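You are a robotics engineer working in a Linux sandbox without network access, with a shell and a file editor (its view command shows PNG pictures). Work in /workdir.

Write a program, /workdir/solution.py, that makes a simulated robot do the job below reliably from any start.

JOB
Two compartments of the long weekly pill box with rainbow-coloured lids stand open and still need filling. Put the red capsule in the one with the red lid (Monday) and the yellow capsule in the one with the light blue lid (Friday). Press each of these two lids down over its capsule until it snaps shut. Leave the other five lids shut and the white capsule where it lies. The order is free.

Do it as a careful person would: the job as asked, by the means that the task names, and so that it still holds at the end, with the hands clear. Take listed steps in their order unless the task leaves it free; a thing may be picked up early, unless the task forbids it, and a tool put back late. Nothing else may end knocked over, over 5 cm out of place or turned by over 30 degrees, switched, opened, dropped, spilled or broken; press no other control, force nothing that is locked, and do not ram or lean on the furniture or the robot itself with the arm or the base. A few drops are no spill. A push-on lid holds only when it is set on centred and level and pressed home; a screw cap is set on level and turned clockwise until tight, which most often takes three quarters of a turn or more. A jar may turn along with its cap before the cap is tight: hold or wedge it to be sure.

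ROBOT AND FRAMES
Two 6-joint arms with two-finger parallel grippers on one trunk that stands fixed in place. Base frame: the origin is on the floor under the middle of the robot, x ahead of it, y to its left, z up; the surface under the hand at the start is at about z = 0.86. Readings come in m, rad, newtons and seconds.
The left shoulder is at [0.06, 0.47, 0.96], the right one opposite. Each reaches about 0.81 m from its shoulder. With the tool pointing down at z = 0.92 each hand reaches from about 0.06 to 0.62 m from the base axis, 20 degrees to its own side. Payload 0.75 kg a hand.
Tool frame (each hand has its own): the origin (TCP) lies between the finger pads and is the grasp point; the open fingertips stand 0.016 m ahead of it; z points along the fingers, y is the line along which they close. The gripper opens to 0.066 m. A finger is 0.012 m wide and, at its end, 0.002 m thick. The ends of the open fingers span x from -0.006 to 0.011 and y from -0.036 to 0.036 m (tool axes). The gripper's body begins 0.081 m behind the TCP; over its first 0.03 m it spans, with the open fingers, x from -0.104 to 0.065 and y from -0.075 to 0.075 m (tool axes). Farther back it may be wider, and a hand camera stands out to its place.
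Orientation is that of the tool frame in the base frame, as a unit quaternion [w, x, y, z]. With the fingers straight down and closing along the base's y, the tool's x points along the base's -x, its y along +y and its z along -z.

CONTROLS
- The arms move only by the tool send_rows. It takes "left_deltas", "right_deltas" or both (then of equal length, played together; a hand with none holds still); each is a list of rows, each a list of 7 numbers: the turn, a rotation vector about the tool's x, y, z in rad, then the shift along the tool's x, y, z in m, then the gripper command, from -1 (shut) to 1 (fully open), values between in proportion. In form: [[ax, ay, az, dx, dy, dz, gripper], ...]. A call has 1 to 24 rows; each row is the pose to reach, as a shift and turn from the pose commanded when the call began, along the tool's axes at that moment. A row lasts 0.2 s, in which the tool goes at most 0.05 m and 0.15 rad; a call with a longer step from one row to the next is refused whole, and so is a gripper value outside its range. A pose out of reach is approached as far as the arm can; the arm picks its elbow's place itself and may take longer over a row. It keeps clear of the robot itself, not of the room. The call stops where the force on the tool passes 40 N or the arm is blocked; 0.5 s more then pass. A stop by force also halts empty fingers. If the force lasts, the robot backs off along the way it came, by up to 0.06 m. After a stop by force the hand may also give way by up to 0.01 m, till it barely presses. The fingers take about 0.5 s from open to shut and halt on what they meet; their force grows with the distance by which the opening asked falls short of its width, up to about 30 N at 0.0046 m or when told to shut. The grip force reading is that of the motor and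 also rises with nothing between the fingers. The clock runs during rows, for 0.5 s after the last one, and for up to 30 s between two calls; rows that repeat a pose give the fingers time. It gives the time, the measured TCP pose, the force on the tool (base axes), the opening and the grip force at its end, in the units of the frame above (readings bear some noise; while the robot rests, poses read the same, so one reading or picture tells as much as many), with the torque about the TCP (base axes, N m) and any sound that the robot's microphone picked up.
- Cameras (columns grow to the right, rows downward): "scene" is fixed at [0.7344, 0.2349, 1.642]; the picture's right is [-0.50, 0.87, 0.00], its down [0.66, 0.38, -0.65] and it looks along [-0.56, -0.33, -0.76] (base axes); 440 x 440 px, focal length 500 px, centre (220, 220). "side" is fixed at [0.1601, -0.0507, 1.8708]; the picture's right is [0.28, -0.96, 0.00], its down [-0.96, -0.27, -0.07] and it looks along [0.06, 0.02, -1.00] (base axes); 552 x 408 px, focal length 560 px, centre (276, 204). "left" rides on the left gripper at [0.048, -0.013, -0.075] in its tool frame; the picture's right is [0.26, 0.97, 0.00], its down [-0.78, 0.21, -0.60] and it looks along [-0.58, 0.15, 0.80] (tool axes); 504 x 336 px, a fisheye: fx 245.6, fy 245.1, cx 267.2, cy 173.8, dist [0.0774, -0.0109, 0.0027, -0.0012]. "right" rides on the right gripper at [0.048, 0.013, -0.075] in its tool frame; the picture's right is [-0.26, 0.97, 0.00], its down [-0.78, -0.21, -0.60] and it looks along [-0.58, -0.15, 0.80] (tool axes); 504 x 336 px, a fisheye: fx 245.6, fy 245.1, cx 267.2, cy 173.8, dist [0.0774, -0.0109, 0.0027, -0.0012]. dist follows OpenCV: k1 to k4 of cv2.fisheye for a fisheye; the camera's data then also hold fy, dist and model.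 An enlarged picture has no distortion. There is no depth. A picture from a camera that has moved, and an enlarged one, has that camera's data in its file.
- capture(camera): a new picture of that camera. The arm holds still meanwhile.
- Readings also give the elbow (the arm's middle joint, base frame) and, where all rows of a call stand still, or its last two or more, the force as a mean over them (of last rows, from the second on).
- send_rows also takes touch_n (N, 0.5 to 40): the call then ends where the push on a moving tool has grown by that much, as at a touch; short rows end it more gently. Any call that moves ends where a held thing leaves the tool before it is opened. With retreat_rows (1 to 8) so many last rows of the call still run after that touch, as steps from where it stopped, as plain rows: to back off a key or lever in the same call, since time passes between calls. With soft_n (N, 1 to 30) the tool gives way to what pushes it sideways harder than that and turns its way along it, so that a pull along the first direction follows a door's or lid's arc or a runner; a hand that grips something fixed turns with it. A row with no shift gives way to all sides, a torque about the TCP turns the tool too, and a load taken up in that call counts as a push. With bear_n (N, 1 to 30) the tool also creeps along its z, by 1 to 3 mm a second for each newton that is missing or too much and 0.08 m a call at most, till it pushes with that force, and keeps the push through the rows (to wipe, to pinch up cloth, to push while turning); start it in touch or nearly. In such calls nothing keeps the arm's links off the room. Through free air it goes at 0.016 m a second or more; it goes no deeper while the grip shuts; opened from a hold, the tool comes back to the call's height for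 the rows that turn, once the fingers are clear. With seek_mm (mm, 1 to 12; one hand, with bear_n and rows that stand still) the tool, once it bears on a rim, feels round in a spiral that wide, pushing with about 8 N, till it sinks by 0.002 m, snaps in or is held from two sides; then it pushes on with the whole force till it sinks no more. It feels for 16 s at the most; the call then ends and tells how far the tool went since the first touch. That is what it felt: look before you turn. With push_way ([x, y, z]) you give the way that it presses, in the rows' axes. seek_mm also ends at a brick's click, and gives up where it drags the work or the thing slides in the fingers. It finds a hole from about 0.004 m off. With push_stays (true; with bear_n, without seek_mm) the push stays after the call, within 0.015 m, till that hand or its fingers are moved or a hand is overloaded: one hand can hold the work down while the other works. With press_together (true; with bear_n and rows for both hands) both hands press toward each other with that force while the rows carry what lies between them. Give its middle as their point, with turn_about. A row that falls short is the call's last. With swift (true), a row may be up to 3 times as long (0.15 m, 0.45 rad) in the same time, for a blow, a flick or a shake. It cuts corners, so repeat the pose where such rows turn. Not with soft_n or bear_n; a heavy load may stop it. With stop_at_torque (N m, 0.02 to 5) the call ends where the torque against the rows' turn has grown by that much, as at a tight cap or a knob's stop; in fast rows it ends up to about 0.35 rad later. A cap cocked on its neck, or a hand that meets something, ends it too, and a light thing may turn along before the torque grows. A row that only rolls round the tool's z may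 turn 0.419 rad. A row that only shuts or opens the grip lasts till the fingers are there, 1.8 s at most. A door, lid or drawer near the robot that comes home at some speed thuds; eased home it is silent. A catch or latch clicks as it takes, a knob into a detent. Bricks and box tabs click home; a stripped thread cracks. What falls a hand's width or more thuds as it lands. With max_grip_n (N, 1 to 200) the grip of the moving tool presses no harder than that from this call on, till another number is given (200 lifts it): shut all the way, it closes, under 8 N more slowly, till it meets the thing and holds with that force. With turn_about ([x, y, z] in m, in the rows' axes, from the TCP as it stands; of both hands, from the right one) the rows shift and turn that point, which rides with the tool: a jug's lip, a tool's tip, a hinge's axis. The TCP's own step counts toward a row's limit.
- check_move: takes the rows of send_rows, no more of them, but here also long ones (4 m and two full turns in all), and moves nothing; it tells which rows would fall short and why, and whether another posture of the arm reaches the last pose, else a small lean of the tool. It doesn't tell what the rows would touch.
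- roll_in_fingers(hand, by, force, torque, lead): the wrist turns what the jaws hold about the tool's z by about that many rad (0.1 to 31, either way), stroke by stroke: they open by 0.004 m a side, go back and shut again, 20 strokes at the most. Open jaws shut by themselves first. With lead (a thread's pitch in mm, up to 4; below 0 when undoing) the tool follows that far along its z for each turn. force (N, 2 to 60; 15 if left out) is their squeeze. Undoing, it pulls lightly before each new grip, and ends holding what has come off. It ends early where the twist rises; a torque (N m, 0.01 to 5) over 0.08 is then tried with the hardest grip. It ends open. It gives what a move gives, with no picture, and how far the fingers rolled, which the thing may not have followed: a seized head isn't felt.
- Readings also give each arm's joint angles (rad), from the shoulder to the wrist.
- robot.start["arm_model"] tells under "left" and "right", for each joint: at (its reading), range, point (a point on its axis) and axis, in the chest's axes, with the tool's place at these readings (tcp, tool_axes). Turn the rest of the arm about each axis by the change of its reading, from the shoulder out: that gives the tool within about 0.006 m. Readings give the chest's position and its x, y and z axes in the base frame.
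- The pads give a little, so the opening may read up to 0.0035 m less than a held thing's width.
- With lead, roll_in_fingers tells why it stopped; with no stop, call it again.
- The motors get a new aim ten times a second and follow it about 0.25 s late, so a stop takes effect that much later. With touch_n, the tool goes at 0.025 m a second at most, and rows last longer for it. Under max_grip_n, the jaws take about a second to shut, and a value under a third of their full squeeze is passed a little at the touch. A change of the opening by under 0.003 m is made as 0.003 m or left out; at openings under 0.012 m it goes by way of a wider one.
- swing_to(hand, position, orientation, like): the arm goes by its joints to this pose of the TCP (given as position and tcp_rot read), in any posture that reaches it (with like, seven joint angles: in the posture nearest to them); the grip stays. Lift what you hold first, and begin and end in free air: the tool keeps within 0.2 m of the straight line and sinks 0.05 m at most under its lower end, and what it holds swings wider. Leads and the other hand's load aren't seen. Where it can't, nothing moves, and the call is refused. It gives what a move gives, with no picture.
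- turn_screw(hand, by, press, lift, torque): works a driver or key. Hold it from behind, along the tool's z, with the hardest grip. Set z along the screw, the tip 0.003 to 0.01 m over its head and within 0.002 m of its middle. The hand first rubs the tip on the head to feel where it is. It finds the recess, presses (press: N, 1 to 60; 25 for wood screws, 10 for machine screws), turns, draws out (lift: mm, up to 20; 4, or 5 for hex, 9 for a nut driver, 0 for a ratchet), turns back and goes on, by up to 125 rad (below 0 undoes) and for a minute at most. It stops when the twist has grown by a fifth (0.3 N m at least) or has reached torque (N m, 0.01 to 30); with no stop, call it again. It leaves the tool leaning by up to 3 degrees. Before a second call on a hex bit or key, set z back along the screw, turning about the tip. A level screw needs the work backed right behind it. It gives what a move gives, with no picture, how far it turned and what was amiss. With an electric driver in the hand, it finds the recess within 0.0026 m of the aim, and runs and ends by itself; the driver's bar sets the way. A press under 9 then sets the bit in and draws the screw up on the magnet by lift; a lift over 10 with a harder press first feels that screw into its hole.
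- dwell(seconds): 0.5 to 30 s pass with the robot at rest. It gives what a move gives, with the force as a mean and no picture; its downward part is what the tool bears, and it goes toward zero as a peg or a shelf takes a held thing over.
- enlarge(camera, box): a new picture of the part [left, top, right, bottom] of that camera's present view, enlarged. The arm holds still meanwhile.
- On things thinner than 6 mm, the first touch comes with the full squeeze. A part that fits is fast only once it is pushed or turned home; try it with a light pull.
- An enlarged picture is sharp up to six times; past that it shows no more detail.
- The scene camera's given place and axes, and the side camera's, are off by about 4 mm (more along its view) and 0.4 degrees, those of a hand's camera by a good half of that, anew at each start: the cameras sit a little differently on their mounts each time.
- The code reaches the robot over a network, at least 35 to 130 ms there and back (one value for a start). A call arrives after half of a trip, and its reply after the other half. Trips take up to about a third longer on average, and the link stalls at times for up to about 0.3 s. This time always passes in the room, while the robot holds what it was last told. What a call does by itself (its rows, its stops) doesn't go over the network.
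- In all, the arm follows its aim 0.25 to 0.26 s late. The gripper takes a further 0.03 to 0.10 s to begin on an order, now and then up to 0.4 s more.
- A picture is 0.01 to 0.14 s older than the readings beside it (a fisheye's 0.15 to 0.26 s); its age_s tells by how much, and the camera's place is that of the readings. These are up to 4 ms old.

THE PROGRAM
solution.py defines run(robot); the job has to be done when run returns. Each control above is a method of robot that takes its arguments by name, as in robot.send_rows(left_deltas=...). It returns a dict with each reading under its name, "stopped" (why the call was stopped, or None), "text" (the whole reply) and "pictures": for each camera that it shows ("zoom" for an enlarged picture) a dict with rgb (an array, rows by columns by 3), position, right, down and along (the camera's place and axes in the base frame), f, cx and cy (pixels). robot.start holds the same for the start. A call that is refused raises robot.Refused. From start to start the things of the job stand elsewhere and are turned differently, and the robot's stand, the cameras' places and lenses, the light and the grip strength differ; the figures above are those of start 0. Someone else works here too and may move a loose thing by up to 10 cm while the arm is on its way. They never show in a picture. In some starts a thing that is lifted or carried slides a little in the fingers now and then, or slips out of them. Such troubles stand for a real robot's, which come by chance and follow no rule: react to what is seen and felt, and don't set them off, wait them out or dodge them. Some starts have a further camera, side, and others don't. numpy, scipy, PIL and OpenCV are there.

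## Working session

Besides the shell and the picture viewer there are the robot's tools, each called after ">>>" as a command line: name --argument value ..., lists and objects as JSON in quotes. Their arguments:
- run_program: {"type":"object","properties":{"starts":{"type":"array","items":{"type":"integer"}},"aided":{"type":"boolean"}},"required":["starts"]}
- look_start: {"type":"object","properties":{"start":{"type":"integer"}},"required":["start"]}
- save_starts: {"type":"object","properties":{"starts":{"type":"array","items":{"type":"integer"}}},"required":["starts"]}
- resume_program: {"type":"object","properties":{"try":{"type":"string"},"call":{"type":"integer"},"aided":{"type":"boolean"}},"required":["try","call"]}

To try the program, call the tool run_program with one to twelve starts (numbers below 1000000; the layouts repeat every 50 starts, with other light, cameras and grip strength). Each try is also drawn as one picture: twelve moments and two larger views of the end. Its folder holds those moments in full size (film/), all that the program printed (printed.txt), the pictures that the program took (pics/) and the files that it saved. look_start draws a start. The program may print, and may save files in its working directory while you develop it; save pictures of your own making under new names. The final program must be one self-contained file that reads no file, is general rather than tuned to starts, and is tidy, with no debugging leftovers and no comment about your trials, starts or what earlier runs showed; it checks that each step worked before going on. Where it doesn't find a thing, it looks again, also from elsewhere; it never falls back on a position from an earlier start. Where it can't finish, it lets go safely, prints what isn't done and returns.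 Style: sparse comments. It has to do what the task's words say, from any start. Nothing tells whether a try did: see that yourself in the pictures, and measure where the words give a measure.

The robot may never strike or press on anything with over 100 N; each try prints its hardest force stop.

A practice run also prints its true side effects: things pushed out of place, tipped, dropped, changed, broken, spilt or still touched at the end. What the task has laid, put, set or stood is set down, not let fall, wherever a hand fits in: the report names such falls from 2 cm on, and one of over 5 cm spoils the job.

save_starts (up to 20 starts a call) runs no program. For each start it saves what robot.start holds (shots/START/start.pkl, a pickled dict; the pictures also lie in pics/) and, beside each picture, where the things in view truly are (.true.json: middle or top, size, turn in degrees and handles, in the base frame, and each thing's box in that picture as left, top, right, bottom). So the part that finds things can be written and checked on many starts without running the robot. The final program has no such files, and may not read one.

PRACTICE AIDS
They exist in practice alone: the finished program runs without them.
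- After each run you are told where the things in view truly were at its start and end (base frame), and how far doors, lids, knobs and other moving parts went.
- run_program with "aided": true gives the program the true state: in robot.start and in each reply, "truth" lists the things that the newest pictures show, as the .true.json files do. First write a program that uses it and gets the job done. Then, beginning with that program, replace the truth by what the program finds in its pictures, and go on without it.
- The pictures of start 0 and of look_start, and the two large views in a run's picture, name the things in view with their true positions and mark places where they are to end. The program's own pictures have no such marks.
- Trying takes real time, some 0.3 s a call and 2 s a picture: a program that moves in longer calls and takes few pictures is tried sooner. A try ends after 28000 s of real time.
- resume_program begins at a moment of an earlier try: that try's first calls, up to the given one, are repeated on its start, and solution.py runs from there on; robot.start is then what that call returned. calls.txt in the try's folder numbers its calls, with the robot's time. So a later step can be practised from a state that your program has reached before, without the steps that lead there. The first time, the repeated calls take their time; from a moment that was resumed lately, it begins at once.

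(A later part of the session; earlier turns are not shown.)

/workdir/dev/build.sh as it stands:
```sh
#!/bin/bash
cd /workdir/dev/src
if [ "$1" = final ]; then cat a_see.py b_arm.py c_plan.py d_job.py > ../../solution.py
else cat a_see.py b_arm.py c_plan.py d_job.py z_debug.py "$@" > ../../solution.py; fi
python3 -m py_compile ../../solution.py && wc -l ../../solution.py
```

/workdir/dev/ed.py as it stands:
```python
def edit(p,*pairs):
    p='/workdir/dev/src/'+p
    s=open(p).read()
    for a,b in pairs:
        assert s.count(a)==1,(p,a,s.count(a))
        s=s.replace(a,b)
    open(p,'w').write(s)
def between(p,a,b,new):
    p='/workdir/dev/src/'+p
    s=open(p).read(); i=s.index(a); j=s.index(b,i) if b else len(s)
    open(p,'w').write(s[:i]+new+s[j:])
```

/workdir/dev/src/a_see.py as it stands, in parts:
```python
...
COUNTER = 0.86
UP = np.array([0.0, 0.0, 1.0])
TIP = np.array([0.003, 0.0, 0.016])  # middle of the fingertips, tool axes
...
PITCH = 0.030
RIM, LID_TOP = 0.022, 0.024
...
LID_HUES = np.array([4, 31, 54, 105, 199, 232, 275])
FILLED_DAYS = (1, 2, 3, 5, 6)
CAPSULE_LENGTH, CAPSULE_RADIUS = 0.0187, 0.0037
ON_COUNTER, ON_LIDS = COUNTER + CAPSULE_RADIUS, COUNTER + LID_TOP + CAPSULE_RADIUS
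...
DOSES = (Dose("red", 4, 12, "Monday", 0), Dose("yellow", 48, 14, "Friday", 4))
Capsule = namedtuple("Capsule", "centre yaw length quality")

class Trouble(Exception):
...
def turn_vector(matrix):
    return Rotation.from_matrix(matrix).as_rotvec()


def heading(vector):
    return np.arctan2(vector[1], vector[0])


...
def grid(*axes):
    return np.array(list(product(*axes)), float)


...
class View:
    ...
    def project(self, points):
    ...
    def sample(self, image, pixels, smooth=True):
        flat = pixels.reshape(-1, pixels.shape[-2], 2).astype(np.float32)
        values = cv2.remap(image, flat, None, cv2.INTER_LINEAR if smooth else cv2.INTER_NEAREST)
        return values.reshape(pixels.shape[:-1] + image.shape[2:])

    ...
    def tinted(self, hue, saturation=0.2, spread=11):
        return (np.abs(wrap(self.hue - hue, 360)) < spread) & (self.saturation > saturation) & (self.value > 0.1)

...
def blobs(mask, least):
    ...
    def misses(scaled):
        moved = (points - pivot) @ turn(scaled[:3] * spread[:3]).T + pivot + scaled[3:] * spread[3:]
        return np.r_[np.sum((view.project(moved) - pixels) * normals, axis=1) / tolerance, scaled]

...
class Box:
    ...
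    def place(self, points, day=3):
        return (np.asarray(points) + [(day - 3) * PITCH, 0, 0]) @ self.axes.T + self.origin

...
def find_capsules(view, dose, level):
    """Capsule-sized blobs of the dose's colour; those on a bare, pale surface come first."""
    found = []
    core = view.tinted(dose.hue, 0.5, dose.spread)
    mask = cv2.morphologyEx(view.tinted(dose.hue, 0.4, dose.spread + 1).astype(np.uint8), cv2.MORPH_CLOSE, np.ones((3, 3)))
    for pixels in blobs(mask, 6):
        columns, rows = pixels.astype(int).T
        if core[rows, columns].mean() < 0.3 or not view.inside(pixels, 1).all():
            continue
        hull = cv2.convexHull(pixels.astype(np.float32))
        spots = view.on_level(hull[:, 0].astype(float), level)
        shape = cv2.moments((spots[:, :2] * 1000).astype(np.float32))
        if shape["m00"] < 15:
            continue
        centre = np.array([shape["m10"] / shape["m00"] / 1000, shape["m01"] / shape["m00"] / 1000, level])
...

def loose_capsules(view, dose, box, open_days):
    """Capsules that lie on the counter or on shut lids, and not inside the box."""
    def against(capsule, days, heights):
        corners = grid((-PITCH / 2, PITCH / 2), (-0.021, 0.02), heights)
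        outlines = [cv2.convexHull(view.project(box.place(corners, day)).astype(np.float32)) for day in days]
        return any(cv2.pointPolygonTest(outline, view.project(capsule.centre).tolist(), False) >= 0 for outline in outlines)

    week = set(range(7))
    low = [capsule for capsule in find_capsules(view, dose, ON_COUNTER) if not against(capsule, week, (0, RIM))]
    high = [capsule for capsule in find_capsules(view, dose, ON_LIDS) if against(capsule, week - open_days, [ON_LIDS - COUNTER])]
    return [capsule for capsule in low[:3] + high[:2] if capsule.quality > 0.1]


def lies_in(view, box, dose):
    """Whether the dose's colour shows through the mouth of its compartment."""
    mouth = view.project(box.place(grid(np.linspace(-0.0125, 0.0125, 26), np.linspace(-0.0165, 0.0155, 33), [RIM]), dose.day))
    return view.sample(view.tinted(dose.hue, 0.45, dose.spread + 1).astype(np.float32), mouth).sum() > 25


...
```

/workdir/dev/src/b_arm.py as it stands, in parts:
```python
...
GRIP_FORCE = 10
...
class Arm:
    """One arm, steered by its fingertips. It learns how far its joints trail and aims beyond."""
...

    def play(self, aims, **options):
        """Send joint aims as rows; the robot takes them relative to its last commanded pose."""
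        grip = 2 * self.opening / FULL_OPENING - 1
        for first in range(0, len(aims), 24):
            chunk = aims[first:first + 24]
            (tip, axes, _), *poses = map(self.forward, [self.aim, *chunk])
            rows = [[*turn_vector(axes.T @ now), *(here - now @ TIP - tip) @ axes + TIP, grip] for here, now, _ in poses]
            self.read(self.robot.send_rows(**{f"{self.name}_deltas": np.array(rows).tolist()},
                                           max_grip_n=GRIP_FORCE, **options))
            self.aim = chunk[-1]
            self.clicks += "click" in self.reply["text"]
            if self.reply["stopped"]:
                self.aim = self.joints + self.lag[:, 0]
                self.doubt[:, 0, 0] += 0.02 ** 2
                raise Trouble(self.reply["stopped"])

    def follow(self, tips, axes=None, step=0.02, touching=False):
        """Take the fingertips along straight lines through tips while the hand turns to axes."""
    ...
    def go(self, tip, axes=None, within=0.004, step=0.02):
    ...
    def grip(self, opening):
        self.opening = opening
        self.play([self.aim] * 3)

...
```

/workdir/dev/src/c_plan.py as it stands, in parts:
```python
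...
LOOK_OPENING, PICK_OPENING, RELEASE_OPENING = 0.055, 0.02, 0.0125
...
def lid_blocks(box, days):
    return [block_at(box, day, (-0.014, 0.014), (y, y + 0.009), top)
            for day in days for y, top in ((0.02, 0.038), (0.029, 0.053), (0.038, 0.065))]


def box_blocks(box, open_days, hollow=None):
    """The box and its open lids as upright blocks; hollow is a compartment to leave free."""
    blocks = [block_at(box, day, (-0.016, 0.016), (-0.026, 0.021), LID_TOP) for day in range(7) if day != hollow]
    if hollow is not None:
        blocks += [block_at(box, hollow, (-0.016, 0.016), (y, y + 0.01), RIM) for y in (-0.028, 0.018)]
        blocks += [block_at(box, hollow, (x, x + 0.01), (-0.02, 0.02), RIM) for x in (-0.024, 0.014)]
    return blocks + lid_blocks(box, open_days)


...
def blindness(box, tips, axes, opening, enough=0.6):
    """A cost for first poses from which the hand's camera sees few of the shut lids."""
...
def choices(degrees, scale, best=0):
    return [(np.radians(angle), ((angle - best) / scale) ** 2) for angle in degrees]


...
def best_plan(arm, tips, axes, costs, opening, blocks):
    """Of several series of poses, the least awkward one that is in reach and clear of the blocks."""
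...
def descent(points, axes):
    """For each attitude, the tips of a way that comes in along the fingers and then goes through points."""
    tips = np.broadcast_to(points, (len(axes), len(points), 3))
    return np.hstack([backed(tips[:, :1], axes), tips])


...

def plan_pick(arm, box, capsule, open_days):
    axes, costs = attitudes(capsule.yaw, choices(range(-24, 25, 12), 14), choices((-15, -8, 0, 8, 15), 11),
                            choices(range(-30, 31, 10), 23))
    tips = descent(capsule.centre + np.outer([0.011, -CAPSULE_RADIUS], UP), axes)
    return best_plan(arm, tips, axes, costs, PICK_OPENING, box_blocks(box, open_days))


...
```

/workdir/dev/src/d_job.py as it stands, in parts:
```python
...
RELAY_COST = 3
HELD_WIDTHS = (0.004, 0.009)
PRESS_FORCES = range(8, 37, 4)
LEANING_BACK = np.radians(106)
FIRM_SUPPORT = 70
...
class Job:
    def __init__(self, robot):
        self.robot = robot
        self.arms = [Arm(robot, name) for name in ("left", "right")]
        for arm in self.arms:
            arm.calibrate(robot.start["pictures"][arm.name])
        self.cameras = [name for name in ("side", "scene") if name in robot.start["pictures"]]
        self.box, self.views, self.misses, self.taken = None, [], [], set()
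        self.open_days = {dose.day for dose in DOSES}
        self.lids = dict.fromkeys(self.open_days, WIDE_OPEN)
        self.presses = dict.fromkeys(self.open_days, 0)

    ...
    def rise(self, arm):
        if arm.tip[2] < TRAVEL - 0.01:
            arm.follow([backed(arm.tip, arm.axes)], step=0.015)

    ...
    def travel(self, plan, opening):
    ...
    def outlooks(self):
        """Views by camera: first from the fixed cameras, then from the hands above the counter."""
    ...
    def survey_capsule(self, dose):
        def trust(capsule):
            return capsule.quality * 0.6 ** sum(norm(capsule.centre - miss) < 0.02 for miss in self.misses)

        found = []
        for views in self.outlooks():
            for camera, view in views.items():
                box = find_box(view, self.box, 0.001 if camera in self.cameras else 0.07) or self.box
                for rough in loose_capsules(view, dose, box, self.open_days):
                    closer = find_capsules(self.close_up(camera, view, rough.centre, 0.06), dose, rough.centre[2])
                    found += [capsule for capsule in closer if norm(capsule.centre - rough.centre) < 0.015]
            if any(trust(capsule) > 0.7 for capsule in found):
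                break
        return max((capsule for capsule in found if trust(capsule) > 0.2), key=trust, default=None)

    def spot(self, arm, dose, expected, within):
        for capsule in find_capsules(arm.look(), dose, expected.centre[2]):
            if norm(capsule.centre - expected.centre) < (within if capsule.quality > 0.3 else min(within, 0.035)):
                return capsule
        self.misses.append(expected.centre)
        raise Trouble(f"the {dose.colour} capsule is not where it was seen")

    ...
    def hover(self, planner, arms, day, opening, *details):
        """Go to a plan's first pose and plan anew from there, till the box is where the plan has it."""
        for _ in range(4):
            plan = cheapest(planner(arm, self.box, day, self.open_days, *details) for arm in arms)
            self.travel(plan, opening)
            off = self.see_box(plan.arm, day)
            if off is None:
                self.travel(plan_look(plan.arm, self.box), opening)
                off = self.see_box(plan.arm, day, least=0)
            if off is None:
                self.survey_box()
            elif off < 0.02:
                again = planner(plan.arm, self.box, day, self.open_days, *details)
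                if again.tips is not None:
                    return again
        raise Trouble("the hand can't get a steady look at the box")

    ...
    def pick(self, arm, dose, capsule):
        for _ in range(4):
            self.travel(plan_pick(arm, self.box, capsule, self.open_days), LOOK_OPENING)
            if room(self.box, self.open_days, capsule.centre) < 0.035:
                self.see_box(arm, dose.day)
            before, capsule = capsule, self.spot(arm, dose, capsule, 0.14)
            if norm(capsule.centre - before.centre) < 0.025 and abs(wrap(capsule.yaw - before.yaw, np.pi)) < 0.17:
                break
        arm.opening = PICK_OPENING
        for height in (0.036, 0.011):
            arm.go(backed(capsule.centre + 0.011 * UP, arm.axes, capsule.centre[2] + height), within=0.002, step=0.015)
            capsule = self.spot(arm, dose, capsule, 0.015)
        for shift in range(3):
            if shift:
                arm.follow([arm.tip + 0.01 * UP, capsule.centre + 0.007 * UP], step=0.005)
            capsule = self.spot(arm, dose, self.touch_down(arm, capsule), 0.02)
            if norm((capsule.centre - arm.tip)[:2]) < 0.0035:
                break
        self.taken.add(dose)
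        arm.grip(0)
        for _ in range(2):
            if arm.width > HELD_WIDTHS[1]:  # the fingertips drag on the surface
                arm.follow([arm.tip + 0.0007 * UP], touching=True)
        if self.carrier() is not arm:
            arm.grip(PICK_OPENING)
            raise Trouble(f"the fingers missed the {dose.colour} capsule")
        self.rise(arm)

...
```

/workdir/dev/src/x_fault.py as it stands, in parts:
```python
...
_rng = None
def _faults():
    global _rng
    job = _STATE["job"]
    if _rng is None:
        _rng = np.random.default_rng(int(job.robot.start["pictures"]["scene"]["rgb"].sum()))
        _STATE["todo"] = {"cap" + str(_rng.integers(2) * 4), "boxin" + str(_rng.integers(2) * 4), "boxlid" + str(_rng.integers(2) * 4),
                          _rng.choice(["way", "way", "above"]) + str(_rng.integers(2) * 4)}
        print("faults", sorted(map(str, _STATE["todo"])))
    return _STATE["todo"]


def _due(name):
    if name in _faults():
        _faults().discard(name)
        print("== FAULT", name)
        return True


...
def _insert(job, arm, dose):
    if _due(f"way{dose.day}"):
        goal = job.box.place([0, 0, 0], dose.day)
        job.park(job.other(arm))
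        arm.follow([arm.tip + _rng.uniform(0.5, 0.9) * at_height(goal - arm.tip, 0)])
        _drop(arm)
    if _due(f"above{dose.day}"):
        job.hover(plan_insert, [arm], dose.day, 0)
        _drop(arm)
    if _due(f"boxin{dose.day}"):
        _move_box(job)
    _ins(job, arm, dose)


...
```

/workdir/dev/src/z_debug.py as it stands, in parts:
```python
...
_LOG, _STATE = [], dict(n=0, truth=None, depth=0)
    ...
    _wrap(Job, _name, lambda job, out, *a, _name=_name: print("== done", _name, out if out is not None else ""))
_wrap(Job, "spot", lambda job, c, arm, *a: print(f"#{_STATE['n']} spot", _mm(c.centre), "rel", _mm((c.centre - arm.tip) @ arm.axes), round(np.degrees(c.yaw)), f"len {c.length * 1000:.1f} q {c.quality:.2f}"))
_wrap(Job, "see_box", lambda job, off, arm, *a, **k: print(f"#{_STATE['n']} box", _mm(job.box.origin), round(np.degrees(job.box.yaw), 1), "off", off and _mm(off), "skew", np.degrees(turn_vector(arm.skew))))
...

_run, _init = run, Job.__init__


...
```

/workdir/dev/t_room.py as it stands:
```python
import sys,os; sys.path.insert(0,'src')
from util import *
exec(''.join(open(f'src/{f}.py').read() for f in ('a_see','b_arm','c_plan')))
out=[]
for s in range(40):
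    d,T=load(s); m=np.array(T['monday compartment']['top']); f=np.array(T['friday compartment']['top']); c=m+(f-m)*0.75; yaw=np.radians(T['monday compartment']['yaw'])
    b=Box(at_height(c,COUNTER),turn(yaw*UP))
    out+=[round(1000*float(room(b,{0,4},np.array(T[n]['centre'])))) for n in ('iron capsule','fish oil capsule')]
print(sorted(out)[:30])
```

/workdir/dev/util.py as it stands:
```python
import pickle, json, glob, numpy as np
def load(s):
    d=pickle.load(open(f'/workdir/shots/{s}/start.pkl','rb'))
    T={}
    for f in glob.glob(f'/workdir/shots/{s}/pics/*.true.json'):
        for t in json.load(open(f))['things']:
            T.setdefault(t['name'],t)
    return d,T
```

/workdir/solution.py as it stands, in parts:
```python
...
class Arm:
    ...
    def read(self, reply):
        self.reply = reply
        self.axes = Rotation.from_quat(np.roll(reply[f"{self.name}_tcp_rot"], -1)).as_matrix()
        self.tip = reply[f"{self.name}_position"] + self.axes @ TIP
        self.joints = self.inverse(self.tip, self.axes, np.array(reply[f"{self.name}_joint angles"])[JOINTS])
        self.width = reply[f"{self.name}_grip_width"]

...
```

```bash
cd /workdir/dev; python3 - <<'EOF'
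from ed import *
between('x_fault.py','        _STATE["todo"] =','        print("faults"','''        kinds = _rng.permutation(["lid", "wall", "above", "lid"])
        _STATE["todo"] = {kinds[0] + "0", kinds[1] + "4"}
''')
edit('x_fault.py',('''    if _due(f"boxin{dose.day}"):''','''    for kind in ("lid", "wall"):
        if _due(f"{kind}{dose.day}"):
            job.hover(plan_insert, [arm], dose.day, 0)
            for _ in range(30):
                day = _rng.choice([1, 2, 3, 5, 6] if dose.day == 0 else [0, 1, 3, 5, 6])
                at = [_rng.uniform(-0.012, 0.012), _rng.uniform(-0.012, 0.008), LID_TOP + 0.0037] if kind == "lid" else [0, _rng.choice([-0.04, 0.034]), 0.0037]
                plan = plan_pick(arm, job.box, Capsule(job.box.place(at, day), _rng.uniform(0, 3.14), 0.0187, 1), job.open_days)
                if plan.cost < 8:
                    break
            print("== FAULT at", day, at, plan.cost)
            job.travel(plan, 0)
            arm.go(plan.tips[1], step=0.015)
            arm.follow([plan.tips[2] + 0.002 * UP], step=0.004, touching=True)
            arm.grip(0.014)
            job.rise(arm)
            arm.grip(0)
            raise Trouble("injected slip")
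    if _due(f"boxin{dose.day}"):'''))
EOF
./build.sh x_fault.py
```

```text
1245 ../../solution.py
```

>>> run_program --starts '[10023,50015,333318,888832,912303]' --aided true

```text
start 10023: the program ran to its end; ended at 346 s after 211 calls; force stops 0; side effects: none; picture: runs/020_start10023/film.png
truly, at the start (base frame, m): iron capsule middle [0.391, 0.249, 0.864], turned 161.0 degrees; monday compartment top [0.489, -0.07, 0.863], turned 180.0 degrees; monday lid middle [0.489, -0.103, 0.904], turned to 120.0 degrees (shut 0.0, open 120.0); fish oil capsule middle [0.356, -0.242, 0.864], turned -36.0 degrees; friday compartment top [0.369, -0.069, 0.863], turned 180.0 degrees; friday lid middle [0.369, -0.102, 0.904], turned to 120.0 degrees (shut 0.0, open 120.0); sunday lid middle [0.309, -0.065, 0.884], turned to -0.0 degrees (shut 0.0, open 120.0); magnesium capsule middle [0.39, -0.3, 0.864], turned -90.0 degrees; saturday lid middle [0.339, -0.066, 0.884], turned to -0.0 degrees (shut 0.0, open 120.0); thursday lid middle [0.399, -0.066, 0.884], turned to -0.0 degrees (shut 0.0, open 120.0); weekly pill box middle [0.399, -0.069, 0.871], turned 180.0 degrees; wednesday lid middle [0.429, -0.066, 0.884], turned to -0.0 degrees (shut 0.0, open 120.0); tuesday lid middle [0.459, -0.067, 0.884], turned to -0.0 degrees (shut 0.0, open 120.0); silver bangle middle [0.565, -0.28, 0.864], turned -90.0 degrees; right glasses arm middle [0.616, -0.143, 0.873], turned to -0.0 degrees (shut 0.0, open 88.0); pair of glasses middle [0.61, -0.14, 0.866], turned -78.0 degrees
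truly, at the end (base frame, m): monday compartment top [0.482, -0.067, 0.863], turned -179.0 degrees; monday lid middle [0.482, -0.064, 0.884], turned to -0.0 degrees (shut 0.0, open 120.0); fish oil capsule middle [0.362, -0.072, 0.867], turned -92.0 degrees; friday compartment top [0.362, -0.068, 0.863], turned -179.0 degrees; friday lid middle [0.362, -0.065, 0.884], turned to -0.0 degrees (shut 0.0, open 120.0); magnesium capsule middle [0.39, -0.3, 0.864], turned -90.0 degrees; gel brush middle [0.555, -0.482, 0.865], turned -86.0 degrees; wax pot middle [0.582, 0.5, 0.889], turned -90.0 degrees; electric nail file middle [0.581, -0.652, 0.87], turned 70.0 degrees; press-on nail stand middle [0.62, -0.42, 0.87], turned -96.0 degrees; silver bangle middle [0.565, -0.28, 0.864], turned -90.0 degrees; heated hair roller middle [0.585, 0.285, 0.891], turned -90.0 degrees
truly, parts that move: monday lid turns from 0 (shut) to 120 (open) degrees: 120 at the start, -0 to 120 on the way, -0 at the end; friday lid turns from 0 (shut) to 120 (open) degrees: 120 at the start, -0 to 120 on the way, -0 at the end; sunday lid turns from 0 (shut) to 120 (open) degrees: -0 at the start, -0 to -0 on the way, -0 at the end; saturday lid turns from 0 (shut) to 120 (open) degrees: -0 at the start, -0 to -0 on the way, -0 at the end; thursday lid turns from 0 (shut) to 120 (open) degrees: -0 at the start, -0 to -0 on the way, -0 at the end; wednesday lid turns from 0 (shut) to 120 (open) degrees: -0 at the start, -0 to -0 on the way, -0 at the end; tuesday lid turns from 0 (shut) to 120 (open) degrees: -0 at the start, -0 to -0 on the way, -0 at the end; right glasses arm turns from 0 (shut) to 88 (open) degrees: -0 at the start, -0 to -0 on the way, -0 at the end
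faults ['above0', 'lid4']
Setback: injected slip.
Setback: stopped in row 14 (right hand): the held thing left the tool; the commanded pose is now the measured one.

start 50015: the program ran to its end; ended at 399 s after 254 calls; force stops 0; side effects: none; picture: runs/020_start50015/film.png
truly, at the start (base frame, m): iron capsule middle [0.399, 0.261, 0.864], turned 16.0 degrees; monday compartment top [0.235, 0.026, 0.863], turned 19.0 degrees; monday lid middle [0.224, 0.057, 0.904], turned to 120.0 degrees (shut 0.0, open 120.0); fish oil capsule middle [0.34, -0.281, 0.864], turned 154.0 degrees; friday compartment top [0.348, 0.065, 0.863], turned 19.0 degrees; friday lid middle [0.338, 0.096, 0.904], turned to 120.0 degrees (shut 0.0, open 120.0); tuesday lid middle [0.264, 0.033, 0.884], turned to -0.0 degrees (shut 0.0, open 120.0); wednesday lid middle [0.293, 0.042, 0.884], turned to -0.0 degrees (shut 0.0, open 120.0); thursday lid middle [0.321, 0.052, 0.884], turned to -0.0 degrees (shut 0.0, open 120.0); weekly pill box middle [0.32, 0.055, 0.871], turned 19.0 degrees; saturday lid middle [0.378, 0.071, 0.884], turned to -0.0 degrees (shut 0.0, open 120.0); sunday lid middle [0.406, 0.081, 0.884], turned to -0.0 degrees (shut 0.0, open 120.0); magnesium capsule middle [0.34, -0.25, 0.864], turned -90.0 degrees; water jug middle [0.57, 0.13, 0.932], turned 110.0 degrees; heated hair roller middle [0.535, 0.335, 0.891], turned -90.0 degrees; right glasses arm middle [0.566, -0.093, 0.873], turned to -0.0 degrees (shut 0.0, open 88.0)
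truly, at the end (base frame, m): monday compartment top [0.235, 0.021, 0.863], turned 17.0 degrees; monday lid middle [0.236, 0.018, 0.884], turned to -0.0 degrees (shut 0.0, open 120.0); fish oil capsule middle [0.348, 0.056, 0.867], turned 86.0 degrees; friday compartment top [0.35, 0.056, 0.863], turned 17.0 degrees; friday lid middle [0.351, 0.053, 0.884], turned to 0.0 degrees (shut 0.0, open 120.0); magnesium capsule middle [0.34, -0.25, 0.864], turned -90.0 degrees; gel brush middle [0.505, -0.432, 0.865], turned -86.0 degrees; nail file switch middle [0.525, -0.619, 0.883], slid to 0.0 (shut 0.0, open 0.008); heated hair roller middle [0.535, 0.335, 0.891], turned -90.0 degrees; electric nail file middle [0.531, -0.602, 0.87], turned 70.0 degrees; sanding bit middle [0.56, -0.522, 0.87], turned to 0.0 degrees (shut 0.0, open 360.0); press-on nail stand middle [0.57, -0.37, 0.87], turned -96.0 degrees; open red gel pot middle [0.59, -0.47, 0.869], turned -90.0 degrees; heated hair roller middle [0.59, 0.3, 0.891], turned -90.0 degrees; silver bangle middle [0.515, -0.23, 0.864], turned -90.0 degrees
truly, parts that move: monday lid turns from 0 (shut) to 120 (open) degrees: 120 at the start, 0 to 120 on the way, -0 at the end; friday lid turns from 0 (shut) to 120 (open) degrees: 120 at the start, 0 to 120 on the way, 0 at the end; tuesday lid turns from 0 (shut) to 120 (open) degrees: -0 at the start, -0 to -0 on the way, -0 at the end; wednesday lid turns from 0 (shut) to 120 (open) degrees: -0 at the start, -0 to -0 on the way, -0 at the end; thursday lid turns from 0 (shut) to 120 (open) degrees: -0 at the start, -0 to -0 on the way, -0 at the end; saturday lid turns from 0 (shut) to 120 (open) degrees: -0 at the start, -0 to -0 on the way, -0 at the end;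 sunday lid turns from 0 (shut) to 120 (open) degrees: -0 at the start, -0 to -0 on the way, -0 at the end; right glasses arm turns from 0 (shut) to 88 (open) degrees: -0 at the start, -0 to -0 on the way, -0 at the end
faults ['lid0', 'wall4']
Setback: injected slip.
Setback: injected slip.

start 333318: the program ran to its end; ended at 351 s after 225 calls; force stops 0; side effects: none; picture: runs/020_start333318/film.png
truly, at the start (base frame, m): iron capsule middle [0.343, 0.028, 0.864], turned 59.0 degrees; monday compartment top [0.281, -0.035, 0.863], turned -68.0 degrees; monday lid middle [0.312, -0.023, 0.904], turned to 120.0 degrees (shut 0.0, open 120.0); fish oil capsule middle [0.441, -0.39, 0.864], turned -24.0 degrees; friday compartment top [0.325, -0.147, 0.863], turned -68.0 degrees; friday lid middle [0.356, -0.135, 0.904], turned to 120.0 degrees (shut 0.0, open 120.0); sunday lid middle [0.344, -0.204, 0.884], turned to -0.0 degrees (shut 0.0, open 120.0); tuesday lid middle [0.289, -0.064, 0.884], turned to -0.0 degrees (shut 0.0, open 120.0); saturday lid middle [0.333, -0.176, 0.884], turned to -0.0 degrees (shut 0.0, open 120.0); wednesday lid middle [0.3, -0.092, 0.884], turned to -0.0 degrees (shut 0.0, open 120.0); magnesium capsule middle [0.34, -0.35, 0.864], turned -90.0 degrees; thursday lid middle [0.311, -0.12, 0.884], turned to -0.0 degrees (shut 0.0, open 120.0); weekly pill box middle [0.314, -0.119, 0.871], turned -68.0 degrees; silver bangle middle [0.515, -0.33, 0.864], turned -90.0 degrees; water jug middle [0.57, 0.03, 0.932], turned 110.0 degrees; right glasses arm middle [0.566, -0.193, 0.873], turned to -0.0 degrees (shut 0.0, open 88.0)
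truly, at the end (base frame, m): monday compartment top [0.294, -0.032, 0.863], turned -70.0 degrees; monday lid middle [0.291, -0.033, 0.884], turned to -0.0 degrees (shut 0.0, open 120.0); fish oil capsule middle [0.332, -0.146, 0.867], turned 36.0 degrees; friday compartment top [0.335, -0.144, 0.863], turned -70.0 degrees; friday lid middle [0.332, -0.145, 0.884], turned to -0.0 degrees (shut 0.0, open 120.0); magnesium capsule middle [0.34, -0.35, 0.864], turned -90.0 degrees; gel brush middle [0.505, -0.532, 0.865], turned -86.0 degrees; sunday lid middle [0.352, -0.202, 0.884], turned to -0.0 degrees (shut 0.0, open 120.0); wax pot middle [0.532, 0.45, 0.889], turned -90.0 degrees; silver bangle middle [0.515, -0.33, 0.864], turned -90.0 degrees; saturday lid middle [0.342, -0.174, 0.884], turned to -0.0 degrees (shut 0.0, open 120.0); press-on nail stand middle [0.57, -0.47, 0.87], turned -96.0 degrees; face cloth middle [0.361, 0.799, 0.863], its own corners [[0.206, 0.958, 0.863], [0.203, 0.655, 0.863], [0.507, 0.647, 0.863], [0.509, 0.949, 0.866]], 100% lying open; thursday lid middle [0.321, -0.117, 0.884], turned to -0.0 degrees (shut 0.0, open 120.0); heated hair roller middle [0.535, 0.235, 0.891], turned -90.0 degrees; weekly pill box middle [0.324, -0.116, 0.871], turned -70.0 degrees
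truly, parts that move: monday lid turns from 0 (shut) to 120 (open) degrees: 120 at the start, -0 to 120 on the way, -0 at the end; friday lid turns from 0 (shut) to 120 (open) degrees: 120 at the start, -0 to 120 on the way, -0 at the end; sunday lid turns from 0 (shut) to 120 (open) degrees: -0 at the start, -0 to -0 on the way, -0 at the end; tuesday lid turns from 0 (shut) to 120 (open) degrees: -0 at the start, -0 to -0 on the way, -0 at the end; saturday lid turns from 0 (shut) to 120 (open) degrees: -0 at the start, -0 to -0 on the way, -0 at the end; wednesday lid turns from 0 (shut) to 120 (open) degrees: -0 at the start, -0 to -0 on the way, -0 at the end; thursday lid turns from 0 (shut) to 120 (open) degrees: -0 at the start, -0 to -0 on the way, -0 at the end; right glasses arm turns from 0 (shut) to 88 (open) degrees: -0 at the start, -0 to -0 on the way, -0 at the end
faults ['lid4', 'wall0']
Setback: injected slip.
Setback: injected slip.

start 888832: the program ran to its end; ended at 308 s after 191 calls; force stops 0; side effects: none; picture: runs/020_start888832/film.png
truly, at the start (base frame, m): iron capsule middle [0.396, 0.185, 0.864], turned -22.0 degrees; monday compartment top [0.407, -0.086, 0.863], turned 141.0 degrees; monday lid middle [0.386, -0.112, 0.904], turned to 120.0 degrees (shut 0.0, open 120.0); fish oil capsule middle [0.483, -0.143, 0.864], turned -43.0 degrees; friday compartment top [0.314, -0.011, 0.863], turned 141.0 degrees; friday lid middle [0.293, -0.037, 0.904], turned to 120.0 degrees (shut 0.0, open 120.0); sunday lid middle [0.269, 0.029, 0.884], turned to -0.0 degrees (shut 0.0, open 120.0); saturday lid middle [0.292, 0.01, 0.884], turned to -0.0 degrees (shut 0.0, open 120.0); thursday lid middle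 [0.339, -0.028, 0.884], turned to -0.0 degrees (shut 0.0, open 120.0); tuesday lid middle [0.386, -0.065, 0.884], turned to -0.0 degrees (shut 0.0, open 120.0); wednesday lid middle [0.362, -0.046, 0.884], turned to -0.0 degrees (shut 0.0, open 120.0); weekly pill box middle [0.337, -0.03, 0.871], turned 141.0 degrees; magnesium capsule middle [0.39, -0.25, 0.864], turned -90.0 degrees; silver bangle middle [0.565, -0.23, 0.864], turned -90.0 degrees; right glasses arm middle [0.616, -0.093, 0.873], turned to -0.0 degrees (shut 0.0, open 88.0); pair of glasses middle [0.61, -0.09, 0.866], turned -78.0 degrees
truly, at the end (base frame, m): monday compartment top [0.409, -0.085, 0.863], turned 143.0 degrees; monday lid middle [0.411, -0.083, 0.884], turned to -0.0 degrees (shut 0.0, open 120.0); fish oil capsule middle [0.311, -0.015, 0.867], turned -124.0 degrees; friday compartment top [0.313, -0.012, 0.863], turned 143.0 degrees; friday lid middle [0.315, -0.01, 0.884], turned to -0.0 degrees (shut 0.0, open 120.0); magnesium capsule middle [0.39, -0.25, 0.864], turned -90.0 degrees; wax pot middle [0.582, 0.55, 0.889], turned -90.0 degrees; heated hair roller middle [0.585, 0.335, 0.891], turned -90.0 degrees; electric nail file middle [0.581, -0.601, 0.87], turned 70.0 degrees; heated hair roller middle [0.63, 0.38, 0.891], turned -90.0 degrees; right top bench drawer middle [0.437, -0.567, 0.703], slid to 0.0 (shut 0.0, open 0.36); press-on nail stand middle [0.62, -0.37, 0.87], turned -96.0 degrees
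truly, parts that move: monday lid turns from 0 (shut) to 120 (open) degrees: 120 at the start, -0 to 120 on the way, -0 at the end; friday lid turns from 0 (shut) to 120 (open) degrees: 120 at the start, -0 to 120 on the way, -0 at the end; sunday lid turns from 0 (shut) to 120 (open) degrees: -0 at the start, -0 to -0 on the way, -0 at the end; saturday lid turns from 0 (shut) to 120 (open) degrees: -0 at the start, -0 to -0 on the way, -0 at the end; thursday lid turns from 0 (shut) to 120 (open) degrees: -0 at the start, -0 to -0 on the way, -0 at the end; tuesday lid turns from 0 (shut) to 120 (open) degrees: -0 at the start, -0 to -0 on the way, -0 at the end; wednesday lid turns from 0 (shut) to 120 (open) degrees: -0 at the start, -0 to -0 on the way, -0 at the end; right glasses arm turns from 0 (shut) to 88 (open) degrees: -0 at the start, -0 to -0 on the way, -0 at the end
faults ['above0', 'lid4']
Setback: injected slip.
Setback: injected slip.

start 912303: the program ran to its end; ended at 404 s after 251 calls; force stops 0; side effects: none; picture: runs/020_start912303/film.png
truly, at the start (base frame, m): iron capsule middle [0.411, 0.07, 0.864], turned 114.0 degrees; monday compartment top [0.389, -0.265, 0.863], turned 83.0 degrees; monday lid middle [0.356, -0.261, 0.904], turned to 120.0 degrees (shut 0.0, open 120.0); fish oil capsule middle [0.413, -0.417, 0.864], turned 10.0 degrees; friday compartment top [0.404, -0.146, 0.863], turned 83.0 degrees; friday lid middle [0.371, -0.142, 0.904], turned to 120.0 degrees (shut 0.0, open 120.0); magnesium capsule middle [0.39, -0.35, 0.864], turned -90.0 degrees; tuesday lid middle [0.396, -0.236, 0.884], turned to -0.0 degrees (shut 0.0, open 120.0); wednesday lid middle [0.399, -0.206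, 0.884], turned to -0.0 degrees (shut 0.0, open 120.0); thursday lid middle [0.403, -0.176, 0.884], turned to -0.0 degrees (shut 0.0, open 120.0); wax pot middle [0.582, 0.45, 0.889], turned -90.0 degrees; weekly pill box middle [0.4, -0.176, 0.871], turned 83.0 degrees; silver bangle middle [0.565, -0.33, 0.864], turned -90.0 degrees; saturday lid middle [0.41, -0.117, 0.884], turned to -0.0 degrees (shut 0.0, open 120.0); sunday lid middle [0.414, -0.087, 0.884], turned to -0.0 degrees (shut 0.0, open 120.0); gel brush middle [0.555, -0.532, 0.865], turned -86.0 degrees
truly, at the end (base frame, m): monday compartment top [0.394, -0.259, 0.863], turned 83.0 degrees; monday lid middle [0.397, -0.259, 0.884], turned to -0.0 degrees (shut 0.0, open 120.0); fish oil capsule middle [0.415, -0.139, 0.867], turned -30.0 degrees; friday compartment top [0.409, -0.14, 0.863], turned 83.0 degrees; friday lid middle [0.412, -0.14, 0.884], turned to -0.0 degrees (shut 0.0, open 120.0); magnesium capsule middle [0.39, -0.35, 0.864], turned -90.0 degrees; tuesday lid middle [0.401, -0.23, 0.884], turned to -0.0 degrees (shut 0.0, open 120.0); wednesday lid middle [0.405, -0.2, 0.884], turned to -0.0 degrees (shut 0.0, open 120.0); thursday lid middle [0.408, -0.17, 0.884], turned to -0.0 degrees (shut 0.0, open 120.0); weekly pill box middle [0.406, -0.17, 0.871], turned 83.0 degrees; wax pot middle [0.582, 0.45, 0.889], turned -90.0 degrees; silver bangle middle [0.565, -0.33, 0.864], turned -90.0 degrees; press-on nail stand middle [0.62, -0.47, 0.87], turned -96.0 degrees; face cloth middle [0.411, 0.799, 0.863], its own corners [[0.256, 0.958, 0.863], [0.253, 0.655, 0.863], [0.557, 0.647, 0.863], [0.559, 0.949, 0.866]], 100% lying open
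truly, parts that move: monday lid turns from 0 (shut) to 120 (open) degrees: 120 at the start, -0 to 120 on the way, -0 at the end; friday lid turns from 0 (shut) to 120 (open) degrees: 120 at the start, -0 to 120 on the way, -0 at the end; tuesday lid turns from 0 (shut) to 120 (open) degrees: -0 at the start, -0 to -0 on the way, -0 at the end; wednesday lid turns from 0 (shut) to 120 (open) degrees: -0 at the start, -0 to -0 on the way, -0 at the end; thursday lid turns from 0 (shut) to 120 (open) degrees: -0 at the start, -0 to -0 on the way, -0 at the end; saturday lid turns from 0 (shut) to 120 (open) degrees: -0 at the start, -0 to -0 on the way, -0 at the end; sunday lid turns from 0 (shut) to 120 (open) degrees: -0 at the start, -0 to -0 on the way, -0 at the end; middle top bench drawer slides from 0 (shut) to 360 (open) mm: 0 at the start, 0 to 0 on the way, 0 at the end
faults ['lid0', 'lid4']
Setback: injected slip.
Setback: injected slip.
```

```bash
cd /workdir/dev; python3 sum.py 020; for d in ../runs/020*; do echo $d; grep -E "FAULT at" $d/trace.txt | cut -c1-110; grep -o "iron \[[^]]*\]" $d/trace.txt | tail -1; grep -E "== survey" $d/trace.txt | sed -E 's/ +/ /g' | cut -c10-70; done;  grep -B9 -A3 -m1 "left the tool" ../runs/020_start10023/trace.txt | sed -E 's/ +/ /g' | cut -c1-150
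```

```text
020_start10023 press 24,12 ang 86,90 maxplan 10.0 relays 1 moves 93-97:4 118-139:5
     45 Setback: injected slip.
     151 Setback: stopped in row 14 (right hand): the held thing left the tool; the commanded pose is now the measured one.
020_start50015 press 8,0 ang 92,86 maxplan 7.0 relays 2 moves 74-78:5 239-246:4
     30 Setback: injected slip.
     156 Setback: injected slip.
020_start333318 press 24,16 ang 86,88 maxplan 5.5 relays 0 moves 67-69:5 92-102:3 102-127:5 189-193:6
     34 Setback: injected slip.
     144 Setback: injected slip.
020_start888832 press 8,16 ang 82,86 maxplan 5.7 relays 1 moves 151-155:3 170-180:3
     44 Setback: injected slip.
     101 Setback: injected slip.
020_start912303 press 16,12 ang 88,84 maxplan 6.0 relays 1 moves 100-105:6 215-219:4
     52 Setback: injected slip.
     167 Setback: injected slip.
../runs/020_start10023
== FAULT at 0 [-0.006868696109966246, -0.0034174831479756047, 0.027700000000000002] 7.486978625300343
iron [487. -68. 867.]
 red (array([386.1, 254.7, 863.7]), -175, 0.92)
 red (array([452.3, -68.9, 887.7]), 169, 0.69)
 yellow (array([ 358.8, -243.1, 863.7]), 167, 0.9)
 yellow (array([ 464.1, -190.7, 863.7]), 104, 0.92)
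../runs/020_start333318
== FAULT at 1 [0, np.float64(-0.04), 0.0037] 5.4847375619712455
== FAULT at 0 [0.007632384383785055, 0.001352875390581926, 0.027700000000000002] 3.6661143256831177
iron [288. -32. 867.]
 red (array([339.1, 27.4, 863.7]), 81, 0.98)
 red (array([246.5, -89.7, 863.7]), 110, 0.94)
 yellow (array([ 443.3, -384.3, 863.7]), 177, 0.9)
 yellow (array([306.1, -33.3, 887.7]), 167, 0.65)
../runs/020_start50015
== FAULT at 5 [0.004710622162662225, -0.0008306282265209911, 0.027700000000000002] 7.041553678609545
== FAULT at 1 [0, np.float64(-0.04), 0.0037] 6.990334933201722
iron [236.  24. 867.]
 red (array([400.1, 256.8, 863.7]), -144, 0.93)
 red (array([389.5, 69.2, 887.7]), -151, 0.68)
 yellow (array([ 338.9, -278.5, 863.7]), 174, 0.88)
 yellow (array([265.3, -10.4, 863.7]), 100, 0.96)
../runs/020_start888832
== FAULT at 5 [-0.005766575230065905, -0.008189683771953376, 0.027700000000000002] 5.156456794317907
iron [399. -93. 867.]
 red (array([394.6, 184.6, 863.7]), -177, 0.87)
 yellow (array([ 481.9, -145.7, 863.7]), 160, 0.9)
 yellow (array([302.4, 6.5, 887.7]), 151, 0.67)
../runs/020_start912303
== FAULT at 5 [-0.00609312516476921, -0.007025349959368242, 0.027700000000000002] 1.9210744648504183
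== FAULT at 5 [-0.005698264533669166, 0.0008899853214231566, 0.027700000000000002] 4.239807824831593
iron [ 396. -259.  867.]
 red (array([419.5, 70.1, 863.7]), 136, 0.88)
 red (array([ 403.8, -123.6, 887.7]), 132, 0.68)
 yellow (array([ 419.1, -416.5, 863.7]), -149, 0.93)
 yellow (array([ 419.3, -117.9, 887.7]), 145, 0.68)
#149 t233.8 r to [ 356.1 -239.8 955. ] err [ 0.4 1.2 -2.4] F [1.3, 2.0, -8.1] w 0.0073
== done pick 
== FAULT lid4
#150 t238.5 r to [358.1 -62.8 955. ] err [ 1.7 -1.2 -2.4] F [-11.4, -17.0, -5.2] w 0.0073
 plan 0.8 [-89. 0. 0.]
 truth fish [359. -63. 957.] y-108.0 t31
 box support 174
#151 box [393.6 -68.5 860.1] -179.1 off 8.3 skew [ 0.2 -0.1 0. ]
== FAULT at 0 [-0.006868696109966246, -0.0034174831479756047, 0.027700000000000002] 7.486978625300343
 !follow: Trouble stopped in row 14 (right hand): the held thing left the tool; the commanded pose is now the measured one
 !travel: Trouble stopped in row 14 (right hand): the held thing left the tool; the commanded pose is now the measured one
Setback: stopped in row 14 (right hand): the held thing left the tool; the commanded pose is now the measured one.
#155 t254.6 r to [ 250. -480. 1080.] err [-1.9 1.1 -3.1] F [3.3, 1.1, -6.1] w 0.0
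```

```bash
cd /workdir/dev; sed -i 's/^print(sorted(out)\[:30\])/print([(i\/\/2,v) for i,v in enumerate(out) if v<38])/' t_room.py; python3 t_room.py; ./build.sh final; awk 'length>120{print NR": "length}' ../solution.py | tr '\n' ' '; python3 -m pyflakes ../solution.py 2>&1 | head; python3 - <<'EOF'
import ast,re,collections
s=open('/workdir/solution.py').read()
t=ast.parse(s)
names=[n.name for n in ast.walk(t) if isinstance(n,(ast.FunctionDef,ast.ClassDef))]+[x.id for n in t.body if isinstance(n,ast.Assign) for tg in n.targets for x in ast.walk(tg) if isinstance(x,ast.Name)]+[x.attr for x in ast.walk(t) if isinstance(x,ast.Attribute) and isinstance(x.ctx,ast.Store)]
print([n for n in set(names) if len(re.findall(r'\b'+n+r'\b',s))<2])
EOF
grep -n "\.length\|\.reply\|CAPSULE_LENGTH" ../solution.py; awk 'length>120' ../solution.py
```

```text
[(2, 37), (7, 32), (14, 30), (17, 22), (18, 35), (22, 22), (39, 31)]
1040 ../../solution.py
236: 126 328: 123 353: 123 362: 124 366: 129 372: 126 476: 121 638: 124 702: 126 740: 122 947: 129 1036: 122 
python3.13: No module named pyflakes
['run']
22:CAPSULE_LENGTH, CAPSULE_RADIUS = 0.0187, 0.0037
347:        size = max(abs(np.log(length / CAPSULE_LENGTH)), 0.6 * abs(np.log(width / 0.0085)))
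422:        self.reply = reply
480:            self.clicks += "click" in self.reply["text"]
481:            if self.reply["stopped"]:
484:                raise Trouble(self.reply["stopped"])
896:                capsule = Capsule(spot, heading(spot - each.shoulder), CAPSULE_LENGTH, 1)
905:        laid = Capsule(arm.tip + CAPSULE_RADIUS * UP, heading(arm.axes[:, 0]), CAPSULE_LENGTH, 1)
    poses = [[*(centre - guess.place([0, -0.003, 0], day) + guess.origin)[:2], guess.yaw] for day, centre in patches if guess]
    mask = cv2.morphologyEx(view.tinted(dose.hue, 0.4, dose.spread + 1).astype(np.uint8), cv2.MORPH_CLOSE, np.ones((3, 3)))
            found.append(Capsule(centre, heading(way), length, (1 - size) * (bare ** 2 if level < COUNTER + RIM else 0.7)))
        return any(cv2.pointPolygonTest(outline, view.project(capsule.centre).tolist(), False) >= 0 for outline in outlines)
    high = [capsule for capsule in find_capsules(view, dose, ON_LIDS) if against(capsule, week - open_days, [ON_LIDS - COUNTER])]
    mouth = view.project(box.place(grid(np.linspace(-0.0125, 0.0125, 26), np.linspace(-0.0165, 0.0155, 33), [RIM]), dose.day))
            rows = [[*turn_vector(axes.T @ now), *(here - now @ TIP - tip) @ axes + TIP, grip] for here, now, _ in poses]
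        if all(joints is not None and abs(joints[5]) < 2.85 and abs(joints[5] - postures[0][5]) < 2 for joints in postures):
    return best_plan(arm, tips, axes, costs + blindness(box, tips, axes, LOOK_OPENING), 0, lid_blocks(box, open_days - {day}))
        return next((arm for arm in self.arms if arm.opening == 0 and HELD_WIDTHS[0] < arm.width <= HELD_WIDTHS[1]), None)
            arm = min(self.arms, key=lambda arm: plan_pick(arm, self.box, capsule, self.open_days).cost + min(costs[arm], limit))
            print(f"Not done: the {dose.colour} capsule is not in {dose.name}'s compartment, and that lid is still open.")
```

```bash
cd /workdir/dev; python3 - <<'EOF'
from ed import *
edit('a_see.py',
('"centre yaw length quality"','"centre yaw quality"'),
("""    poses = [[*(centre - guess.place([0, -0.003, 0], day) + guess.origin)[:2], guess.yaw] for day, centre in patches if guess]
""","""    poses = [[*(centre - guess.place([0, -0.003, 0], day) + guess.origin)[:2], guess.yaw]
             for day, centre in patches if guess]
"""),
("""    core = view.tinted(dose.hue, 0.5, dose.spread)
    mask = cv2.morphologyEx(view.tinted(dose.hue, 0.4, dose.spread + 1).astype(np.uint8), cv2.MORPH_CLOSE, np.ones((3, 3)))
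    for pixels in blobs(mask, 6):
""","""    core, mask = view.tinted(dose.hue, 0.5, dose.spread), view.tinted(dose.hue, 0.4, dose.spread + 1)
    for pixels in blobs(cv2.morphologyEx(mask.astype(np.uint8), cv2.MORPH_CLOSE, np.ones((3, 3))), 6):
"""),
("""            found.append(Capsule(centre, heading(way), length, (1 - size) * (bare ** 2 if level < COUNTER + RIM else 0.7)))
""","""            found.append(Capsule(centre, heading(way), (1 - size) * (bare ** 2 if level < COUNTER + RIM else 0.7)))
"""),
("""    mouth = view.project(box.place(grid(np.linspace(-0.0125, 0.0125, 26), np.linspace(-0.0165, 0.0155, 33), [RIM]), dose.day))
    return view.sample(view.tinted(dose.hue, 0.45, dose.spread + 1).astype(np.float32), mouth).sum() > 25
""","""    mouth = box.place(grid(np.linspace(-0.0125, 0.0125, 26), np.linspace(-0.0165, 0.0155, 33), [RIM]), dose.day)
    return view.sample(view.tinted(dose.hue, 0.45, dose.spread + 1).astype(np.float32), view.project(mouth)).sum() > 25
"""),
("FILLED_DAYS = (1, 2, 3, 5, 6)","WEEK, FILLED_DAYS = set(range(7)), (1, 2, 3, 5, 6)"))
between('a_see.py','def loose_capsules','def lies_in','''def loose_capsules(view, dose, box, lids):
    """Capsules that lie on the counter or on the lids of the given days, and not inside the box."""
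    def against(capsule, days, heights):
        corners, pixel = grid((-PITCH / 2, PITCH / 2), (-0.021, 0.02), heights), view.project(capsule.centre).tolist()
        outlines = [cv2.convexHull(view.project(box.place(corners, day)).astype(np.float32)) for day in days]
        return any(cv2.pointPolygonTest(outline, pixel, False) >= 0 for outline in outlines)

    low = [capsule for capsule in find_capsules(view, dose, ON_COUNTER) if not against(capsule, WEEK, (0, RIM))]
    high = [capsule for capsule in find_capsules(view, dose, ON_LIDS) if against(capsule, lids, [ON_LIDS - COUNTER])]
    return [capsule for capsule in low[:3] + high[:2] if capsule.quality > 0.1]


''')
edit('b_arm.py',
("""            rows = [[*turn_vector(axes.T @ now), *(here - now @ TIP - tip) @ axes + TIP, grip] for here, now, _ in poses]
            self.read(self.robot.send_rows(**{f"{self.name}_deltas": np.array(rows).tolist()},
                                           max_grip_n=GRIP_FORCE, **options))
            self.aim = chunk[-1]
            self.clicks += "click" in self.reply["text"]
            if self.reply["stopped"]:
""","""            rows = [np.r_[turn_vector(axes.T @ now), (here - now @ TIP - tip) @ axes + TIP, grip].tolist()
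                    for here, now, _ in poses]
            reply = self.robot.send_rows(**{f"{self.name}_deltas": rows}, max_grip_n=GRIP_FORCE)
            self.read(reply)
            self.aim = chunk[-1]
            self.clicks += "click" in reply["text"]
            if reply["stopped"]:
"""),
('raise Trouble(self.reply["stopped"])','raise Trouble(reply["stopped"])'),
("def play(self, aims, **options):","def play(self, aims):"),
("        self.reply = reply\n",""))
edit('c_plan.py',
("""        if all(joints is not None and abs(joints[5]) < 2.85 and abs(joints[5] - postures[0][5]) < 2 for joints in postures):
            cost = costs[choice] + 0.25 * abs(postures[0][5] - arm.joints[5])
""","""        twists = np.array([np.nan if joints is None else joints[5] for joints in postures])
        if np.all((np.abs(twists) < 2.85) & (np.abs(twists - twists[0]) < 2)):
            cost = costs[choice] + 0.25 * abs(twists[0] - arm.joints[5])
"""),
("""    return best_plan(arm, tips, axes, costs + blindness(box, tips, axes, LOOK_OPENING), 0, lid_blocks(box, open_days - {day}))
""","""    return best_plan(arm, tips, axes, costs + blindness(box, tips, axes, LOOK_OPENING), 0,
                     lid_blocks(box, open_days - {day}))
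"""),
("for day in range(7) if day != hollow]","for day in WEEK - {hollow}]"),
("def plan_pick(arm, box, capsule, open_days):","def plan_pick(arm, box, capsule, open_days, lean=0):"),
("""                            choices(range(-30, 31, 10), 23))
    tips = descent(capsule""","""                            choices(range(-30, 31, 10), 23, lean))
    tips = descent(capsule"""))
edit('d_job.py',
("""        return next((arm for arm in self.arms if arm.opening == 0 and HELD_WIDTHS[0] < arm.width <= HELD_WIDTHS[1]), None)
""","""        least, most = HELD_WIDTHS
        return next((arm for arm in self.arms if arm.opening == 0 and least < arm.width <= most), None)
"""),
("self.box, self.views, self.misses, self.taken = None, [], [], set()","self.box, self.views, self.taken = None, [], set()\n        self.misses = {dose: [] for dose in DOSES}"),
("for miss in self.misses)","for miss in self.misses[dose])"),
("""        found = []
        for views in self.outlooks():""","""        found, lids = [], WEEK - self.open_days if dose in self.taken else ()
        for views in self.outlooks():"""),
("loose_capsules(view, dose, box, self.open_days)","loose_capsules(view, dose, box, lids)"),
("if trust(capsule) > 0.2), key=trust","if capsule.quality > 0.2), key=trust"),
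("self.misses.append(expected.centre)","self.misses[dose].append(expected.centre)"),
("""        for _ in range(4):
            self.travel(plan_pick(arm, self.box, capsule, self.open_days), LOOK_OPENING)
""","""        lean = PICK_LEANS[len(self.misses[dose]) % len(PICK_LEANS)]
        for _ in range(4):
            self.travel(plan_pick(arm, self.box, capsule, self.open_days, lean), LOOK_OPENING)
"""),
("""            arm.grip(PICK_OPENING)
            raise Trouble(f"the fingers missed""","""            self.misses[dose].append(capsule.centre)
            arm.grip(PICK_OPENING)
            raise Trouble(f"the fingers missed"""),
("HELD_WIDTHS = (0.004, 0.009)\n","HELD_WIDTHS = (0.004, 0.009)\nPICK_LEANS = (0, 20, -20)\n"),
("heading(spot - each.shoulder), CAPSULE_LENGTH, 1)","heading(spot - each.shoulder), 1)"),
("heading(arm.axes[:, 0]), CAPSULE_LENGTH, 1)","heading(arm.axes[:, 0]), 1)"),
("""            arm = min(self.arms, key=lambda arm: plan_pick(arm, self.box, capsule, self.open_days).cost + min(costs[arm], limit))
            self.pick(arm, dose, capsule)
""","""            picks = {arm: plan_pick(arm, self.box, capsule, self.open_days).cost for arm in self.arms}
            self.pick(min(self.arms, key=lambda arm: picks[arm] + min(costs[arm], limit)), dose, capsule)
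"""),
("""is not in {dose.name}'s compartment, and that lid is still open.")""","""is not in {dose.name}'s compartment, and its lid is open.")"""))
edit('z_debug.py',("len {c.length * 1000:.1f} ",""),
('''_run, _init = run, Job.__init__
''','''_run, _init, _read = run, Job.__init__, Arm.read


def _arm_read(arm, reply):
    arm.reply = reply
    _read(arm, reply)


Arm.read = _arm_read
'''))
edit('x_fault.py',(", 0.0187, 1)",", 1)"))
EOF
./build.sh final; awk 'length>120{print NR": "length}' ../solution.py; ./build.sh
```

```text
1046 ../../solution.py
1174 ../../solution.py
```

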